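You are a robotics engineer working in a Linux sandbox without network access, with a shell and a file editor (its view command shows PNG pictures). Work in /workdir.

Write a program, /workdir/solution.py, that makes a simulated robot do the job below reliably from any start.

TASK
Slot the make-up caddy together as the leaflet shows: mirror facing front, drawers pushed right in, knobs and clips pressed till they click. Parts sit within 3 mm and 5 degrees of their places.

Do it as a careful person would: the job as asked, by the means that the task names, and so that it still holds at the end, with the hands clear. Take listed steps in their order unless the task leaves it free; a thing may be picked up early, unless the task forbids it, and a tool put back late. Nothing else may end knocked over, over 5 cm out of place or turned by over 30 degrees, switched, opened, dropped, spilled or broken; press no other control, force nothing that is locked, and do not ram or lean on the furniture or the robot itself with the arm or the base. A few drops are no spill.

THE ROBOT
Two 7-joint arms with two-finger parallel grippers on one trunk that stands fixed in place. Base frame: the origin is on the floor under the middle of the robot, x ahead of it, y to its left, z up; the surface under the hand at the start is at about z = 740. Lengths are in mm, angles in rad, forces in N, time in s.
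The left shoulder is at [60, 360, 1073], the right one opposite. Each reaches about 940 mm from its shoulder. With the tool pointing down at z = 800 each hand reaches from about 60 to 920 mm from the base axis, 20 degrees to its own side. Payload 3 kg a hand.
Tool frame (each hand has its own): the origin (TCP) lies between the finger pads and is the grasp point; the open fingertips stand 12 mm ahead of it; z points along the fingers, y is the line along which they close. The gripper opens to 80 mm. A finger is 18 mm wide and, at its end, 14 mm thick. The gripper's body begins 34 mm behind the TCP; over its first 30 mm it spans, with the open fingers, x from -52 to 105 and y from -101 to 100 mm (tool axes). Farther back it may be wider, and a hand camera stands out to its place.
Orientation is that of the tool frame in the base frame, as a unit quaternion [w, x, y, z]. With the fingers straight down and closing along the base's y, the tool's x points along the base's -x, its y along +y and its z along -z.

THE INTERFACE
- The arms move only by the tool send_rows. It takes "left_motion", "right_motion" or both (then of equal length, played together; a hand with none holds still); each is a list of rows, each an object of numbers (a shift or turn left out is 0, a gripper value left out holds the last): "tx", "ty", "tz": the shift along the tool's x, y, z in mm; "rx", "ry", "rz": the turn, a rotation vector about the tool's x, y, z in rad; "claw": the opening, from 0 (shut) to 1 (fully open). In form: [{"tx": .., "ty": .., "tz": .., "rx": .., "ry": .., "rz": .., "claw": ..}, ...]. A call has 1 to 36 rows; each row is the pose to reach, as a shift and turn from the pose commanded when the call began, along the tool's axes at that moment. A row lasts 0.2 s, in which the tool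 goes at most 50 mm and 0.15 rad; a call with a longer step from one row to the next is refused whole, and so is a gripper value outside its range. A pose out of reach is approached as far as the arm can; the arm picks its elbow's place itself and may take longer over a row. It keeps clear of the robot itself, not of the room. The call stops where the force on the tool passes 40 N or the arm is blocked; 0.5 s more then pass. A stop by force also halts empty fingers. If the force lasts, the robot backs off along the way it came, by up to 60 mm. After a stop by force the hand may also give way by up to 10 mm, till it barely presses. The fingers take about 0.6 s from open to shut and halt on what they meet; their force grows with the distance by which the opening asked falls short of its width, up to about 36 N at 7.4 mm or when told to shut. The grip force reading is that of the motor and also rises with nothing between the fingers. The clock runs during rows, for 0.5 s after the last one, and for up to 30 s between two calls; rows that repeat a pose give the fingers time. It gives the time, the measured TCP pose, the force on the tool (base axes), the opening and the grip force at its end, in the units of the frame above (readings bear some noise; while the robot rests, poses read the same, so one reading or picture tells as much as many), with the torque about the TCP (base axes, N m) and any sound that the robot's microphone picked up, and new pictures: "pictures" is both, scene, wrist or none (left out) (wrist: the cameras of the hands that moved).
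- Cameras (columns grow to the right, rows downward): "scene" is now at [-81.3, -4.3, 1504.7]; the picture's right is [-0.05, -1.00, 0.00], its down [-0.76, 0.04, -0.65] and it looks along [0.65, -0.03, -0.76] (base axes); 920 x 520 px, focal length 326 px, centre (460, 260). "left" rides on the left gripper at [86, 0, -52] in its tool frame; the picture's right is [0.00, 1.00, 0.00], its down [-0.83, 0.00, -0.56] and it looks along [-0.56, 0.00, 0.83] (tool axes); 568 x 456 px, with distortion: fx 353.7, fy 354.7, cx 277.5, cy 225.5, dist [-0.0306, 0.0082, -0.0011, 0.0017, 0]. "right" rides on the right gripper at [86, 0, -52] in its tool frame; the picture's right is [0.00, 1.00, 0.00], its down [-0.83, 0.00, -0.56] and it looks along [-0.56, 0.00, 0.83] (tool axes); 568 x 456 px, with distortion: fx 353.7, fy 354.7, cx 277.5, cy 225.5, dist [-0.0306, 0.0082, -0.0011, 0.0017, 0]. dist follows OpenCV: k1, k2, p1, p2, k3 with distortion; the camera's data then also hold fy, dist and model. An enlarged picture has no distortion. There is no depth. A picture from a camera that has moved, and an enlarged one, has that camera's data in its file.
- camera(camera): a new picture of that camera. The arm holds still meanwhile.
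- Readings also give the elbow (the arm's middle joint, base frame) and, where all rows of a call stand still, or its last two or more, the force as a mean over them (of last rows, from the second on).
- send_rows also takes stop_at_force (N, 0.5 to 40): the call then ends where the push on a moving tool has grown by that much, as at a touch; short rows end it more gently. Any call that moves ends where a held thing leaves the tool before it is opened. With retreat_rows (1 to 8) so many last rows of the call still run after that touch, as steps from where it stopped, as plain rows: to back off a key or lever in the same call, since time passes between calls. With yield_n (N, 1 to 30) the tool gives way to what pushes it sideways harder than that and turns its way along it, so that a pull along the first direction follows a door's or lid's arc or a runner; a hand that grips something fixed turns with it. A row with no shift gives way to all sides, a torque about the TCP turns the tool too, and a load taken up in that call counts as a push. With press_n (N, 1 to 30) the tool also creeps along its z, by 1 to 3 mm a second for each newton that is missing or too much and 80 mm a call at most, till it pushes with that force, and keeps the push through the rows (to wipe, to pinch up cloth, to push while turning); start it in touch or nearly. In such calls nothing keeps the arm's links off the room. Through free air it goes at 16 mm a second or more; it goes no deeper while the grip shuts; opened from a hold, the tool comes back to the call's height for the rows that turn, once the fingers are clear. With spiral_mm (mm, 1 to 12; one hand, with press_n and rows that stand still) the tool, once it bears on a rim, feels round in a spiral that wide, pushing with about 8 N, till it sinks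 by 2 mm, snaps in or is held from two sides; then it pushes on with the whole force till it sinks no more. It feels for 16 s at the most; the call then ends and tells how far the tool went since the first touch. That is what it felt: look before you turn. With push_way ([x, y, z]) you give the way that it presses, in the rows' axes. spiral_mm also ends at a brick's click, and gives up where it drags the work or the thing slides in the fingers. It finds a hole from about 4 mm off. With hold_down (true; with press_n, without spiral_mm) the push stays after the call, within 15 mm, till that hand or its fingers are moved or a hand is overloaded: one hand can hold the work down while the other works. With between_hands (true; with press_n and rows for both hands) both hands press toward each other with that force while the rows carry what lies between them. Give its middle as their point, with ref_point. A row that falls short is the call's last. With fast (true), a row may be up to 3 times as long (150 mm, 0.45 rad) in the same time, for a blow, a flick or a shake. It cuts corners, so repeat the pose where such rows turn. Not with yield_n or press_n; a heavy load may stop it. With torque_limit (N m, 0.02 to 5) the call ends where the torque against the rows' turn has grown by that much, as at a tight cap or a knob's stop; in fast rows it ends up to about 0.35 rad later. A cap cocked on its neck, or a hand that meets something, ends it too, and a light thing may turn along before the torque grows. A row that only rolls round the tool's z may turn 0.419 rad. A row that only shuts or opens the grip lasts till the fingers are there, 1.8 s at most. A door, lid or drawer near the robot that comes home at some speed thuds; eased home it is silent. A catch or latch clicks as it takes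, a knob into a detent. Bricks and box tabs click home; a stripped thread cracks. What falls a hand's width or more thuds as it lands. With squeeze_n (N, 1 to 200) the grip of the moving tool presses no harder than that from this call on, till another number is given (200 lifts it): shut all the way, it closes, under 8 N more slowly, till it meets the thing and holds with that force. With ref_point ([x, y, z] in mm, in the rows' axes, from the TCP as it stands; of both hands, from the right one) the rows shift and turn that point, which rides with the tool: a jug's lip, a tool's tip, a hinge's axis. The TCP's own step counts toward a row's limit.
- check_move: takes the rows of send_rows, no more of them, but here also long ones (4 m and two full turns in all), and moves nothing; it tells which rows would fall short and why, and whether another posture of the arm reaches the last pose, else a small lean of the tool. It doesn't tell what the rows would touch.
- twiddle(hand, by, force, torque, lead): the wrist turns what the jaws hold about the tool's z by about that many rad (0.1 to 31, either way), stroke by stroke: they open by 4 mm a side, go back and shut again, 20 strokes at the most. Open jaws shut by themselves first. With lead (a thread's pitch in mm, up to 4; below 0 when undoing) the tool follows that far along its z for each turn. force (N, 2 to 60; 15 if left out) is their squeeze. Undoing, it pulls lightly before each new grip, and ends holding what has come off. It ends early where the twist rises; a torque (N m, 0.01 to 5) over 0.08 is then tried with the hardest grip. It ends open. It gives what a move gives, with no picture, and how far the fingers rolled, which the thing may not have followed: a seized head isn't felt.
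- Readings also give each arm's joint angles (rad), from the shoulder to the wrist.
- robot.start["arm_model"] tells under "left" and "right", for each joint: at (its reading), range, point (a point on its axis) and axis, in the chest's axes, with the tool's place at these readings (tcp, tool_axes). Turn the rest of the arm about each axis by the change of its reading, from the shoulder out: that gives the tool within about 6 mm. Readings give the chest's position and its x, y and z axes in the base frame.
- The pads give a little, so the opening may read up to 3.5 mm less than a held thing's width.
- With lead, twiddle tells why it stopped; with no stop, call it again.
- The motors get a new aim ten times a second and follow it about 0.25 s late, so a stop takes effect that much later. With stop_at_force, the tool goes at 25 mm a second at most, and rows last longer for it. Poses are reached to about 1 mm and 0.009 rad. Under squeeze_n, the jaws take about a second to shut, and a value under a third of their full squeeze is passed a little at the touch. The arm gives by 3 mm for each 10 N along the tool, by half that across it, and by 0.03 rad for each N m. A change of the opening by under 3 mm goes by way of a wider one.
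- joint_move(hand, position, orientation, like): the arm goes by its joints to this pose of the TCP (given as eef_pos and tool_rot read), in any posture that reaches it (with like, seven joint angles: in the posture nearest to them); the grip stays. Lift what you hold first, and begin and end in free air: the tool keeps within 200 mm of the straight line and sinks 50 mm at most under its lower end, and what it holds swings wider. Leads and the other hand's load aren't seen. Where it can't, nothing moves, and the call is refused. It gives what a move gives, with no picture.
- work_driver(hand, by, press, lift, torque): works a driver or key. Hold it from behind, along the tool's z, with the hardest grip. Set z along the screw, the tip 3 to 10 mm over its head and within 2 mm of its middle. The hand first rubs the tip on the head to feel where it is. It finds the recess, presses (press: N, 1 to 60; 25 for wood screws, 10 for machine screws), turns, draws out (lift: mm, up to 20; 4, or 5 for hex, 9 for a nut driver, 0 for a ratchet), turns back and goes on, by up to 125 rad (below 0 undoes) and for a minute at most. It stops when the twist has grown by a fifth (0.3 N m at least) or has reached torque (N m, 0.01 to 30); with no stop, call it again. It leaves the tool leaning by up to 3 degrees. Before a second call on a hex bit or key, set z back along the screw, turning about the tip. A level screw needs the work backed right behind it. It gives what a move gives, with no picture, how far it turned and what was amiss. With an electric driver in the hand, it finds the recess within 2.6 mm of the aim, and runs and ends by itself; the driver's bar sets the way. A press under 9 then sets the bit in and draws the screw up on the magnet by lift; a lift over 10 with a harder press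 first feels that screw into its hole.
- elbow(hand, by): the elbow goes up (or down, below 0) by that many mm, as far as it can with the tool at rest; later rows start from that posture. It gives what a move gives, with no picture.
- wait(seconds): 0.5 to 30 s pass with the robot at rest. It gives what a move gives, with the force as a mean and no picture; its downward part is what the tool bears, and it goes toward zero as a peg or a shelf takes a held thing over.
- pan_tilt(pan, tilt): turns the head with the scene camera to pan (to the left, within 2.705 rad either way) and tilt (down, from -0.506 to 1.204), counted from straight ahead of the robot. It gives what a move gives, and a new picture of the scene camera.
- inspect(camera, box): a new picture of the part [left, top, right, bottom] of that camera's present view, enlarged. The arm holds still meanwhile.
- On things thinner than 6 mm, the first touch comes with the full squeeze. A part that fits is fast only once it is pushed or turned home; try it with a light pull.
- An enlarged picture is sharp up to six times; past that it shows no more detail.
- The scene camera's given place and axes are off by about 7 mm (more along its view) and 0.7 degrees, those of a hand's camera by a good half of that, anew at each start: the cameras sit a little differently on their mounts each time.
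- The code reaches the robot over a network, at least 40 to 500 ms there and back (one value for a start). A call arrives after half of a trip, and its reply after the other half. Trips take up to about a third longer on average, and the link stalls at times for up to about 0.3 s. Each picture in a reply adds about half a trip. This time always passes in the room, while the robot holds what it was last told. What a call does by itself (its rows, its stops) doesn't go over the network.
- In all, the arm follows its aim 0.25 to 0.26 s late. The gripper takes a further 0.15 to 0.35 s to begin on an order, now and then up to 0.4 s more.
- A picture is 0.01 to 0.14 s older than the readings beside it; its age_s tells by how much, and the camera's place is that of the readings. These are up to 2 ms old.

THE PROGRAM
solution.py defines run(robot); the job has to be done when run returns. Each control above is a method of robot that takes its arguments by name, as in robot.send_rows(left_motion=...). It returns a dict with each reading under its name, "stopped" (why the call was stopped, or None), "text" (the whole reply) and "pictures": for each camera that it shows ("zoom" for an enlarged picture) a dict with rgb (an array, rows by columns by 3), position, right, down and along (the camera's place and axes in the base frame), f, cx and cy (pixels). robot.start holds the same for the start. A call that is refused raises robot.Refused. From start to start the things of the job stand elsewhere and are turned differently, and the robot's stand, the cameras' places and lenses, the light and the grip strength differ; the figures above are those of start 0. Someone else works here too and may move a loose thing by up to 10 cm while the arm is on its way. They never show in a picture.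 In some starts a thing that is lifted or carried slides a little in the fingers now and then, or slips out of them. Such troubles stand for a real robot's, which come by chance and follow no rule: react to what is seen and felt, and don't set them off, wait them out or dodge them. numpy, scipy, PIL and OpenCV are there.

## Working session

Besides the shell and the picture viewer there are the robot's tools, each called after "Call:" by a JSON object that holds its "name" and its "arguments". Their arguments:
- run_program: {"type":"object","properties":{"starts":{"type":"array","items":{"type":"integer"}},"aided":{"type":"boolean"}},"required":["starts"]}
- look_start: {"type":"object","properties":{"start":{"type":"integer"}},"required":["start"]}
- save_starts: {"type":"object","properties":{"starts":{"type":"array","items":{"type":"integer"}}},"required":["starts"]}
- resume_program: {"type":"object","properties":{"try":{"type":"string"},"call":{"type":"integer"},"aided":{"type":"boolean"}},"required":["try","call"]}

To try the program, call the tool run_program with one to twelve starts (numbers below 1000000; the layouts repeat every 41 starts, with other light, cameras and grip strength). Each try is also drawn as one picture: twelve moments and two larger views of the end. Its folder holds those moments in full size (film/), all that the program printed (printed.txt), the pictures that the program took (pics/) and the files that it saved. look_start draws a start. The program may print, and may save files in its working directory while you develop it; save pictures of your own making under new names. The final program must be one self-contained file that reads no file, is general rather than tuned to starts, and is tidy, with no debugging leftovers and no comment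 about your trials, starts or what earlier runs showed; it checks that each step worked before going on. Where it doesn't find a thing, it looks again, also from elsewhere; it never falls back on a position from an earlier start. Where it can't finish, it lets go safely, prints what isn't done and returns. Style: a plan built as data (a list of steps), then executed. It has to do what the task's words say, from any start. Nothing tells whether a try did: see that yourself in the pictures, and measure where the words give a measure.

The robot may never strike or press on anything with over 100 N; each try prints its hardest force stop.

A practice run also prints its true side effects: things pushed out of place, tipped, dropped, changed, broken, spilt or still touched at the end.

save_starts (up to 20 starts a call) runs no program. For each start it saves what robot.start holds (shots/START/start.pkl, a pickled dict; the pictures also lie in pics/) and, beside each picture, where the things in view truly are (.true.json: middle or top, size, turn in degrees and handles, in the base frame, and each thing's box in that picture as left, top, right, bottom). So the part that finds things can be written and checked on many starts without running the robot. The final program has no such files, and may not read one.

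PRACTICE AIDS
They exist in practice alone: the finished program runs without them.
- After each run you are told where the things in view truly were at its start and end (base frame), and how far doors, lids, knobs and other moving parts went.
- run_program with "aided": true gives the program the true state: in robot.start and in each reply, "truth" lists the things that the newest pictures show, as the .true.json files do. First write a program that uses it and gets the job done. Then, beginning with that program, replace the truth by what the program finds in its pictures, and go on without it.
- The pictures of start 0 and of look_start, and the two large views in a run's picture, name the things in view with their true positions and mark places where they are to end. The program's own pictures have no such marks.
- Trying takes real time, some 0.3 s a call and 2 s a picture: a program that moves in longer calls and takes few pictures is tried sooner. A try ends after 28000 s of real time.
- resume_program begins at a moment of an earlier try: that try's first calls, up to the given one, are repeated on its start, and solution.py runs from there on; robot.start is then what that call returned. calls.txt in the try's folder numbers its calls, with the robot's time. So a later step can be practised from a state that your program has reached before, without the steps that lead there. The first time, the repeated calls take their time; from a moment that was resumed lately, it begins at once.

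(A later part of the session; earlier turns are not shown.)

```bash
cd /workdir; ls; wc -l src/*.py; ls runs | tail -20
```

```text
dev
pics
runs
shots
solution.py
src
src_bak_0100
src_bak_0330
src_bak_0430
src_bak_0450
src_bak_0715
src_bak_2000
src_bak_2100
src_bak_2130
src_bak_2300
start0
   122 src/10_frames.py
   377 src/20_shapes.py
   402 src/30_vision.py
   280 src/40_arms.py
   260 src/50_bench.py
   107 src/60_survey.py
   177 src/70_take.py
   172 src/72_regrasp.py
    63 src/75_turn.py
   283 src/77_room.py
   317 src/80_set.py
   203 src/90_plan.py
  2763 total
034_start44
034_start46
034_start48
034_start49
034_start51
034_start53
034_start55
035_start55
036_start42
036_start43
036_start45
036_start46
037_start56
037_start57
037_start58
037_start59
037_start60
037_start61
037_start62
037_start63
```

```bash
cd /workdir; cat src/80_set.py src/90_plan.py
```

```text
# ---------------------------------------------------------------------- setting a part in

ON_TABLE = np.array([1.5, 1.5, .4, .05, .05, .6])
IN_PLACE = np.array([.5, .5, .1, .7, .7, .3])


@dataclass
class Job:
    """How one part gets to its place. Offsets are (x, y, z and turns) from home, in the caddy's frame."""
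    part: str
    hands: tuple
    home: np.ndarray
    grasps: list
    approach: list          # offsets on the way to the last one, at which the part is lined up
    entry: tuple = ()       # offsets from there on to where it is let go, if that is not home
    mates: tuple = ()       # the parts it has to meet, if not just the base
    way: tuple = (0, 0, -1)
    force: float = 8.
    pushes: tuple = ()      # how the fingertips can push it home
    backstop: tuple = ()    # how the other hand backs the back board meanwhile
    clicks: bool = False
    play: tuple = (0, 0, 0)     # how far from home nothing guides it
    shifts: tuple = ()      # grasps by which it can be shifted within that play

    def pose(self, offset):
        """The part's pose in the caddy's frame at that offset."""
        return frame(*(self.home[:3, 3] + offset[:3]), *offset[3:]) @ frame(*-self.home[:3, 3]) @ self.home

    @property
    def last(self):
        return self.entry[-1] if self.entry else (0, 0, 0)

    def path(self, caddy):
        """The part's poses on its way into the caddy."""
        return [caddy @ self.pose(offset) for offset in (*self.approach, *self.entry, self.last)]


def see_caddy(bench, views):
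    """Fits the caddy to the views."""
    base = bench['base']
    base.pose = levelled(base.pose, bench.racks[2, 3] + 12)
    if track(bench.riders(base), ON_TABLE, (6, 6, 1, 1, 1, 6), views, bench.scene) < .5:
        raise Trouble('the caddy is not where it was')


def distrust_grasp(hand):
    """From now on the hand's grasp does not count as one of the job's, so the part is gripped anew."""
    hand.grasp = replace(hand.grasp, pose=inv(hand.load.local))


def sight(bench, hand, job, views):
    """Fits the held part and the caddy to the views. Returns the frame that the part has to be brought to."""
    part, base = hand.load, bench['base']
    mates = [bench[name] for name in job.mates]
    see_caddy(bench, views)
    square_up(hand)
    shown = sum(len(view.edges_of([part], bench.scene)[0]) for view in views) > 15
    if shown and track([part], in_hand_spread(part), (4, 1, 4, 1, 4, 1), views, bench.scene, hand.pose) < .45:
        raise Trouble(f'the {part.name} is not seen in the hand')
    if part.shape.mark is not None and way_round(part, views, bench.scene) < -.5:
        part.local = part.local @ part.shape.flip
        distrust_grasp(hand)
        raise Trouble(f'the {part.name} is held the wrong way round')
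    refine([Guess([part], in_hand_spread(part) / 2, hand.pose),
            Guess([b for b in bench.riders(base) if b not in mates], ON_TABLE / 2)]
           + [Guess([mate], IN_PLACE, base.pose @ frame(*bench.jobs[mate.name].home[:3, 3])) for mate in mates],
           views, bench.scene)
    offsets = []
    for mate in mates:
        nearest = mate.shape.skin[part.shape.nearness(place(inv(part.pose) @ mate.pose, mate.shape.skin), 200).argmin()]
        offsets.append(place(mate.pose, nearest) - place(base.pose @ bench.jobs[mate.name].home, nearest))
    return shifted(base.pose, np.mean(offsets, 0)) if mates else base.pose


def post_observer(bench, hand, points, poses):
    """Brings the other hand's camera to where it sees the points across this hand's line of sight, while this
    hand is at the first of the poses. It stays out of the way of all the poses."""
    joints = hand.arm.follow(np.array([[hand.pose, *poses]]), hand.joints[None])[0][0, 1:]
    stages = [hand.bodies(pose, posture) for pose, posture in zip(poses, joints)]
    middle = points.mean(0)
    own = unit((poses[0] @ hand.camera.mount)[:3, 3] - middle)

    def across(eye):
        return np.linalg.norm(np.cross(unit(eye - middle), own)) + .3 * abs(unit(eye - middle) @ poses[0][:3, 1])

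    pose = bench.vantage(hand.other, points, slopes=(22, 35, 48, 60), distances=(290, 380),
                         avoid=sum(stages, hand.bodies()), screens=stages[0], merit=across)
    if pose is None:
        raise Trouble('there is no place to watch from')
    if gap(pose, hand.other.pose)[0] > 5:
        bench.travel(hand.other, pose)
    hand.other.spread(FULL_OPENING)


def both_views(bench, hand, part):
    """Pictures of the part and the caddy by both hands, and a close one of a small part."""
    points = padded(np.vstack([part.points, bench['base'].points]), 8)
    views = [hand.picture(points), hand.other.picture(points)]
    if part.shape.size < SMALL:
        views.append(hand.other.picture(padded(part.points, 45)))
    return views


def reach_for(bench, hand, part, touching, way, later):
    """Brings the shut fingers to 12 mm short of the part. Returns the pose, in its frame, at which they touch it."""
    touch = best_grasp(bench, hand, part, touching, [part.pose, later])[1]
    if not touch:
        raise NoWay(f'there is no room to push on the {part.name}')
    pose = part.pose @ touch.pose
    pose = shifted(pose, -way * ((FINGER.skin * [1, 0, 1] - [0, 0, TIP]) @ (way @ pose[:3, :3])).max())
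    start = shifted(pose, -12 * way)
    bench.travel(hand, backed(start, 40))
    hand.spread(0)
    hand.line(start, pace=10)
    return inv(part.pose) @ pose


def draw_back(hand, way):
    hand.line(shifted(hand.pose, -10 * way), pace=4)
    hand.line(backed(hand.aimed, 60))


def feed(hand, goal, way, beyond, force):
    """Takes a part along its way to the goal, aiming so far beyond it. Where it rubs, the hand goes on from
    where the part has led it."""
    for _ in range(5):
        before = hand.pose
        ran = hand.line(shifted(goal, beyond * way), pace=2, stop_at_force=force)
        missing = (goal - hand.pose)[:3, 3] @ way
        if ran or missing < 2 or (hand.pose - before)[:3, 3] @ way < 2:
            return
        goal = shifted(hand.pose, missing * way)


def press_till_click(hand, way):
    """Presses harder, and rocks the part a little, until a click is heard. Tells whether it was."""
    give = .15 + .15 * (way @ hand.pose[:3, 2]) ** 2        # mm for each N
    pressed, pivot = shifted(hand.pose, 24 * give * way), frame(*place(hand.load.local, hand.load.shape.middle))
    for angle in (0, 2.5, -2.5, 5, -5):
        if hand.load.clicked or not hand.line(pressed @ pivot @ frame(ry=angle) @ inv(pivot), pace=1.5):
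            break
    return hand.load.clicked


def enter(bench, hand, job, tool, way):
    """Takes the lined-up part in. Tells whether it got there; if not, it is drawn out again."""
    beyond = 0 if any(job.last) else job.force * (.5 if job.backstop else .3)
    passed = [hand.aimed]
    for pose in map(tool, job.entry[:-1]):
        if not any(hand.line(pose, pace=2, stop_at_force=force) for force in (job.force, 3)):
            break
        passed.append(pose)
    else:
        feed(hand, tool(job.last), way, beyond, job.force)
    missing = (tool(job.last) - hand.pose)[:3, 3]
    arrived = np.linalg.norm(missing - way * min(missing @ way, 0)) < 3
    if job.clicks:
        arrived = hand.load.clicked or arrived and (press_till_click(hand, way) or bool(job.pushes))
    if arrived:
        hand.ease()
    else:
        hand.line(*passed[::-1], pace=4)
    return arrived


def set_in(bench, hand, job):
    """Brings the held part to where it is let go."""
    part, base, back_board = hand.load, bench['base'], bench['back board']
    target, lined_up = base.pose, job.approach[-1]

    def tool(offset):
        return target @ job.pose(offset) @ inv(part.local)

    bench.travel(hand, tool(job.approach[0]))
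    watched = np.vstack([place(target @ job.pose(offset), thinned(part.shape.skin, count))
                         for offset, count in ((lined_up, 200), (job.last, 100))])
    for attempt in range(3):
        post_observer(bench, hand, watched, [tool(lined_up), tool(job.last), backed(tool(job.last), 70)])
        if not attempt and len(job.approach) > 1:
            target = sight(bench, hand, job, both_views(bench, hand, part))
            if not hand.line(*map(tool, job.approach), pace=5, stop_at_force=6):
                break
        target = sight(bench, hand, job, both_views(bench, hand, part))
        way = target[:3, :3] @ job.way
        if job.backstop:
            touch = reach_for(bench, hand.other, back_board, job.backstop, -way, back_board.pose)
            hand.other.line(shifted(back_board.pose @ touch, -3 * way), pace=1, stop_at_force=2)
        hand.trim(tool(lined_up))
        arrived = enter(bench, hand, job, tool, way)
        if job.backstop:
            draw_back(hand.other, -way)
        if arrived:
            if job.backstop:
                base.pose = shifted(base.pose, way * ((hand.pose - tool(job.last))[:3, 3] @ way))
            return
    first = tool(job.approach[0])
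    passed = [pose for pose in map(tool, job.approach) if gap(first, pose)[0] < gap(first, hand.pose)[0] + 3]
    hand.line(*passed[::-1], pace=5, stop_at_force=6)
    distrust_grasp(hand)
    raise Trouble(f'the {part.name} does not go in')


def push_home(bench, hand, job):
    """Pushes a part the rest of its way with the fingertips."""
    part, caddy = bench[job.part], bench['base'].pose
    way = caddy[:3, :3] @ job.way
    home = shifted(part.pose, way * ((caddy @ job.home - part.pose)[:3, 3] @ way))
    touch = reach_for(bench, hand, part, job.pushes, way, home)
    hand.working_on = part
    hand.line(shifted(home @ touch, (2 + .3 * job.force * abs(way[2])) * way), pace=2, stop_at_force=job.force)
    part.pose = home
    draw_back(hand, way)
    hand.spread(FULL_OPENING)


def shift_home(bench, hand, job):
    """Lifts a part that stands free a little, and puts it down on its place."""
    part, base = bench[job.part], bench['base']
    grip(bench, hand, part, job.shifts, [part.pose])
    goal = base.pose @ job.home @ inv(part.local)
    hand.line(raised(hand.aimed, 3), raised(goal, 3), pace=2)
    hand.trim(raised(goal, 3))
    hand.line(goal, pace=1, stop_at_force=4)
    let_go(hand, base)
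    hand.spread(FULL_OPENING)


def misplacement(bench, part, views):
    """How far (mm, degrees) the views show a part in the caddy to be from its home."""
    job, base = bench.jobs[part.name], bench['base']
    if part.seated and not any(job.play):
        part.local = job.home
    spread = np.r_[.5 + 2 * np.abs(job.way) + job.play, .7, .7, .7]
    anchor = frame(*part.middle) @ frame(rz=heading(base.pose))
    support = track([part], spread, (5, 5, 2, 4, 4, 4), views, bench.scene, anchor)
    middle = frame(*part.shape.middle)
    return gap(job.home @ middle, part.local @ middle) if support > .5 else (np.inf, np.inf)


def check(bench, hand, job):
    """Makes sure that a part sits in its place, and helps it there if it is short of it."""
    part = bench[job.part]
    for tolerance in (2, 2, 2.4, 2.8):
        with hand.reserved():
            post_observer(bench, hand, part.points, [hand.pose])
        views = both_views(bench, hand, part)
        see_caddy(bench, views)
        distance, angle = misplacement(bench, part, views)
        if (part.clicked and distance < 4) if job.clicks else (distance < tolerance and angle < 4):
            print(f'{part.name}: {distance:.1f} mm and {angle:.1f} degrees from its place')
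            part.local, part.seated = part.local if any(job.play) else job.home, True
            return
        if np.isinf(distance):
            break
        with suppress(NoWay):
            (shift_home if job.shifts else push_home)(bench, hand, job)
    if part.seated and part.shape not in FITTINGS:
        part.local = job.home
        raise Lasting(f'the {part.name} no longer sits right')
    part.lose()
    raise Trouble(f'the {part.name} does not sit right')


def adopt(bench, job, within):
    """Counts a loose part to the caddy if it is no farther than that from its home, on its way in."""
    part, home = bench[job.part], bench['base'].pose @ job.home
    shape, way = part.shape, bench['base'].pose[:3, :3] @ job.way
    short = np.clip((place(home, shape.middle) - part.middle) @ way, 0, within)
    seen = inv(shifted(home, -short * way)) @ part.pose
    marked = shape.mark is None or shape is CUP or np.linalg.norm((place(seen, shape.mark[:, :3]) - shape.mark[:, :3]).mean(0)) < 5
    if shape.nearness(place(seen, shape.skin), 5).max() < 3 and marked:
        part.parent, part.pose = bench['base'], shifted(home, -short * way)


def mount(bench, job):
    """Fetches a part, sets it in and checks it. Called again, it goes on from how things stand."""
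    part, base = bench[job.part], bench['base']
    if not part.parent and (not job.clicks or part.clicked):
        adopt(bench, job, 2)
    if not part.parent and job.pushes and not job.clicks and np.isinf(merit(bench, job)[0]):
        adopt(bench, job, 50)
    if part.parent is base:
        hand = getattr(bench, job.hands[0])
        bench.look(hand, part.points)
    else:
        hand = fetch(bench, job)
        with hand.reserved():
            set_in(bench, hand, job)
            let_go(hand, base)
            hand.spread(FULL_OPENING)
    check(bench, hand, job)


def check_again(bench, name):
    """Sees to a part that a later one may have dragged along."""
    mount(bench, bench.jobs[name])


def look_over(bench):
    """Looks at the finished caddy from several sides, and sees to every part that is not in its place."""
    views = bench.look_round(np.vstack([body.points for body in bench.riders(bench['base'])]), 10, 340)
    if len(views) < 2:
        raise Trouble('there is no place to look from')
    see_caddy(bench, views)
    doubtful = []
    for job in bench.jobs.values():
        part = bench[job.part]
        before = part.local
        distance, angle = misplacement(bench, part, views)
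        part.local = before
        built_in = np.isinf(distance) and part.seated and part.shape not in FITTINGS
        if part.parent is not bench['base'] or (distance > 2.5 or angle > 4) and not built_in:
            doubtful.append(job)
    for job in doubtful:
        mount(bench, job)


# ---------------------------------------------------------------------- the plan

LEFT, RIGHT = ('left',), ('right',)
SIDES = {'right': 1, 'left': -1}
POST_WALLS, SIDE_WALLS = ('right post wall', 'left post wall'), ('right side wall', 'left side wall')
POST_GRASPS = grips([(20, 0, 150)], (0, 10, -10))
TILTS, LEANS = (0, 15, -15, 30, -30, 45, -45), (0, 3, -3)


def post_wall_job(side):
    return Job(f'{side} post wall', LEFT, frame(48.5 * SIDES[side], rz=90), POST_GRASPS,
               [(0, 0, 110), (0, 0, 12)], pushes=touches([(20, 0, 160.5)], (0,), yaw=90))


def side_wall_job(side):
    return Job(f'{side} side wall', LEFT, frame(113.5 * SIDES[side], rz=90),
               grips([(38, 0, 75), (47, 0, 75)], (30, 20)),
               [(0, 0, 110), (0, 0, 12)], pushes=touches([(40, 0, 84)], (30, 20)))


def back_board_job():
    return Job('back board', RIGHT, frame(y=47),
               grips([(x, 0, 82) for x in (0, 12, -12, 70, -70)], TILTS, turns=(0, 180), leans=LEANS)
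               + grips([(x, 0, 86.5) for x in (0, 70, -70)], (0,), turns=(0, 180), leans=LEANS, cost=3.5),
               [(0, 0, 180), (0, 0, 93)], mates=POST_WALLS + SIDE_WALLS, force=12,
               pushes=touches([(12, 0, 84), (-12, 0, 84)], (0,)))


def pocket_front_job(side):
    out = SIDES[side]
    return Job(f'{side} pocket front', LEFT, frame(87.5 * out, -46, rz=90 - 90 * out), grips([(10.5, 0, 48)], (0,)),
               [(3 * out, 0, 110), (3 * out, 0, 55)], [(.3 * out, 0, 55), (0, 0, 4.5)],
               pushes=touches([(11, 0, 44)], (0,)))


def divider_job(side):
    out = SIDES[side]
    return Job(f'{side} divider', LEFT, frame(87.5 * out, rz=90 - 90 * out), grips([(1.5, 0, 64)], (20,)),
               [(3 * out, 0, 175), (3 * out, 0, 73)], [(.3 * out, 0, 73), (0, 0, 0)],
               pushes=touches([(0, 0, 64)], (20,)))


def shelf_job():
    return Job('shelf', RIGHT, frame(0, -3.3, 44),
               grips([(-20.5, -34.75, z) for z in (8, 13.5)], (3,), 25.5, turns=(0, 180)), [(0, -42, 78, 0, 20)],
               [(0, -42, 24, 0, 20), (0, -42, 20), (0, -42, .7), (0, -36, .7)], POST_WALLS, (0, 1, 0), 8,
               touches([(0, -47.5, 2.5)], (-60, -50), yaw=90))


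def window_board_job():
    return Job('window board', RIGHT, frame(0, -7, 89), grips([(0, -39.9, z) for z in (9, 13.5)], (0, 10, -10), 21.75),
               [(0, 0, 100, 0, 20), (0, 0, 31, 0, 20), (0, 0, 28), (0, 0, 11)], mates=POST_WALLS,
               pushes=touches([(0, -39.9, 5)], (0,)))


def drawer_job(which, floor, headroom):
    lift = headroom / 2
    return Job(f'{which} drawer', RIGHT, frame(0, -5.5, floor),
               grips([(x, -27, 33) for x in (43.25, -43.25)], (-30, -20, -38), 3.5, yaw=90),
               [(0, -125, 30), (0, -114, lift)], [(0, -42, lift)], POST_WALLS, (0, 1, 0), 8,
               touches([(x, -50, 24) for x in (0, 27, -27)], (-50, -40, -60), yaw=90))


def knob_job(which, floor):
    level = floor + 18.5
    return Job(f'{which} knob', RIGHT, frame(0, -55.5, level, rx=90),
               KNOB_GRASPS,
               [(0, -40, 0), (0, -14, 0)], mates=(f'{which} drawer',), way=(0, 1, 0), force=20,
               backstop=touches([(0, 2.5, level)], (50, 40, 60), yaw=90), clicks=True)


def mirror_job():
    return Job('mirror', LEFT, frame(0, 20, 112),
               grips([(0, 0, 73)], TILTS, 6, leans=LEANS) + grips([(0, 0, 77.5)], TILTS, 6, leans=LEANS, cost=3.5),
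               [(0, 0, 70), (0, 0, 28)], mates=POST_WALLS, pushes=touches([(0, 0, 74)], (0,)))


def clip_job(side):
    return Job(f'{side} clip', RIGHT + LEFT, frame(48.5 * SIDES[side], 20, 151.8, rz=90),
               CLIP_GRASPS,
               [(0, 0, 50), (0, 0, 16)], mates=(f'{side} post wall',), force=20,
               pushes=touches([(0, -4 * SIDES[side], 12.5)], (0,), yaw=90), clicks=True)


def cup_job():
    return Job('cup', LEFT, frame(-81, 23.5), grips([(-7, 0, 100.5)], (-25, -35, -17), 38, turns=(0, 180)),
               [(-5, 0, 180), (-3.5, .5, 97)], [(-3.5, .5, 55), (0, 0, 20), (0, 0, 0)], force=5, play=(2, 1, 0),
               shifts=grips([(-7, 0, 100.5), (-12, 0, 102), (-17, 0, 103)], (-25, -35, -17), 38, turns=(0, 180)))


PLAN = [
    ('find the parts', survey),
    ('right post wall', mount, post_wall_job('right')),
    ('clear the site', clear_site, False),
    ('turn the base to the hands', turn_caddy, 'right post wall', POST_GRASPS),
    ('left post wall', mount, post_wall_job('left')),
    ('clear round the caddy', clear_site, True),
    ('right side wall', mount, side_wall_job('right')),
    ('left side wall', mount, side_wall_job('left')),
    ('back board', mount, back_board_job()),
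    ('right pocket front', mount, pocket_front_job('right')),
    ('left pocket front', mount, pocket_front_job('left')),
    ('right divider', mount, divider_job('right')),
    ('left divider', mount, divider_job('left')),
    ('clear round the caddy again', clear_site, True),
    ('shelf', mount, shelf_job()),
    ('window board', mount, window_board_job()),
    ('lower drawer', mount, drawer_job('lower', 0, 1.8)),
    ('shelf, once more', check_again, 'shelf'),
    ('upper drawer', mount, drawer_job('upper', 49, 3)),
    ('lower knob', mount, knob_job('lower', 0)),
    ('upper knob', mount, knob_job('upper', 49)),
    ('mirror', mount, mirror_job()),
    ('right clip', mount, clip_job('right')),
    ('left clip', mount, clip_job('left')),
    ('cup', mount, cup_job()),
    ('look it over', look_over),
]
JOBS = [step[2] for step in PLAN if step[1] is mount]
PATIENCE = 14       # troubles that one step may run into


def back_off(bench, hand):
    """Draws a hand back from whatever it is at, if there is room behind it, and brings its elbow up."""
    poses = np.array([hand.pose, backed(hand.pose, 30)])
    (joints,), (awkward,) = hand.arm.follow(poses[None], hand.joints[None])
    here, there = hand.clearance(poses, joints, bench.obstacles(hand), 10)
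    if there > here - 2 and np.isfinite(awkward[1]):
        hand.line(poses[1], pace=5, stop_at_force=8)
    if abs(hand.joints[2]) > .7:
        hand.call('elbow', hand=hand.name, by=100)


def regroup(bench, label):
    """Gets the hands clear after a trouble, and looks where the caddy and any lost things are."""
    for hand in bench.hands:
        if not bench.parked(hand):
            back_off(bench, hand)
    for hand in bench.hands:
        bench.park(hand)
    if label == PLAN[0][0]:
        return
    base = bench['base']
    view = base.known and bench.look_with_either(base.points, distances=(320,))
    if not view or track(bench.riders(base), ON_TABLE, (6, 6, 1, 1, 1, 6), [view], bench.scene) < .5:
        bench.locate([base], (base.pose if base.known else base.last_seen)[:3, 3])
    for body in bench.things.values():
        if body.local is None:
            bench.locate([body], body.last_seen[:3, 3])
            if body.name != label:
                adopt(bench, bench.jobs[body.name], 2)
            for other in loose_things(bench):
                if other is not body and np.linalg.norm(other.middle - body.middle) < body.shape.size / 2 + 80:
                    view = bench.look_with_either(other.points)
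                    if view and not recheck(bench, other, [view]):
                        bench.locate([other], other.middle)
    for hand in bench.hands:
        if hand.load and hand.load.name != label:
            lay_down(bench, hand)


def persist(bench, label, action, *arguments):
    """Carries out one step of the plan, starting it anew after a trouble. Tells whether it is done."""
    patience = PATIENCE
    while patience > 0:
        try:
            if patience < PATIENCE:
                regroup(bench, label)
            action(bench, *arguments)
            return True
        except Exception as trouble:
            print(f'{label}: {trouble}.')
            patience -= 5 if isinstance(trouble, Lasting) else 1
    return False


def lower(_, hand):
    """Leaves the load on whatever is under it."""
    hand.line(raised(hand.pose, TABLE_LEVEL - hand.pose[2, 3]), pace=4, stop_at_force=4)
    let_go(hand, None)


def withdraw(bench):
    """Lays down whatever a hand still holds, and takes the hands out of the way."""
    for hand, step in itertools.product(bench.hands, (lay_down, lower, Bench.park)):
        try:
            if hand.load or step is Bench.park:
                step(bench, hand)
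        except Exception as trouble:
            print(f'{hand.name} hand: {trouble}.')


def run(robot):
    bench = Bench(robot, JOBS)
    for index, step in enumerate(PLAN):
        if not persist(bench, *step):
            print('Not done: ' + '; '.join(label for label, *_ in PLAN[index:]) + '.')
            break
    else:
        print('The caddy is assembled.')
    withdraw(bench)
```

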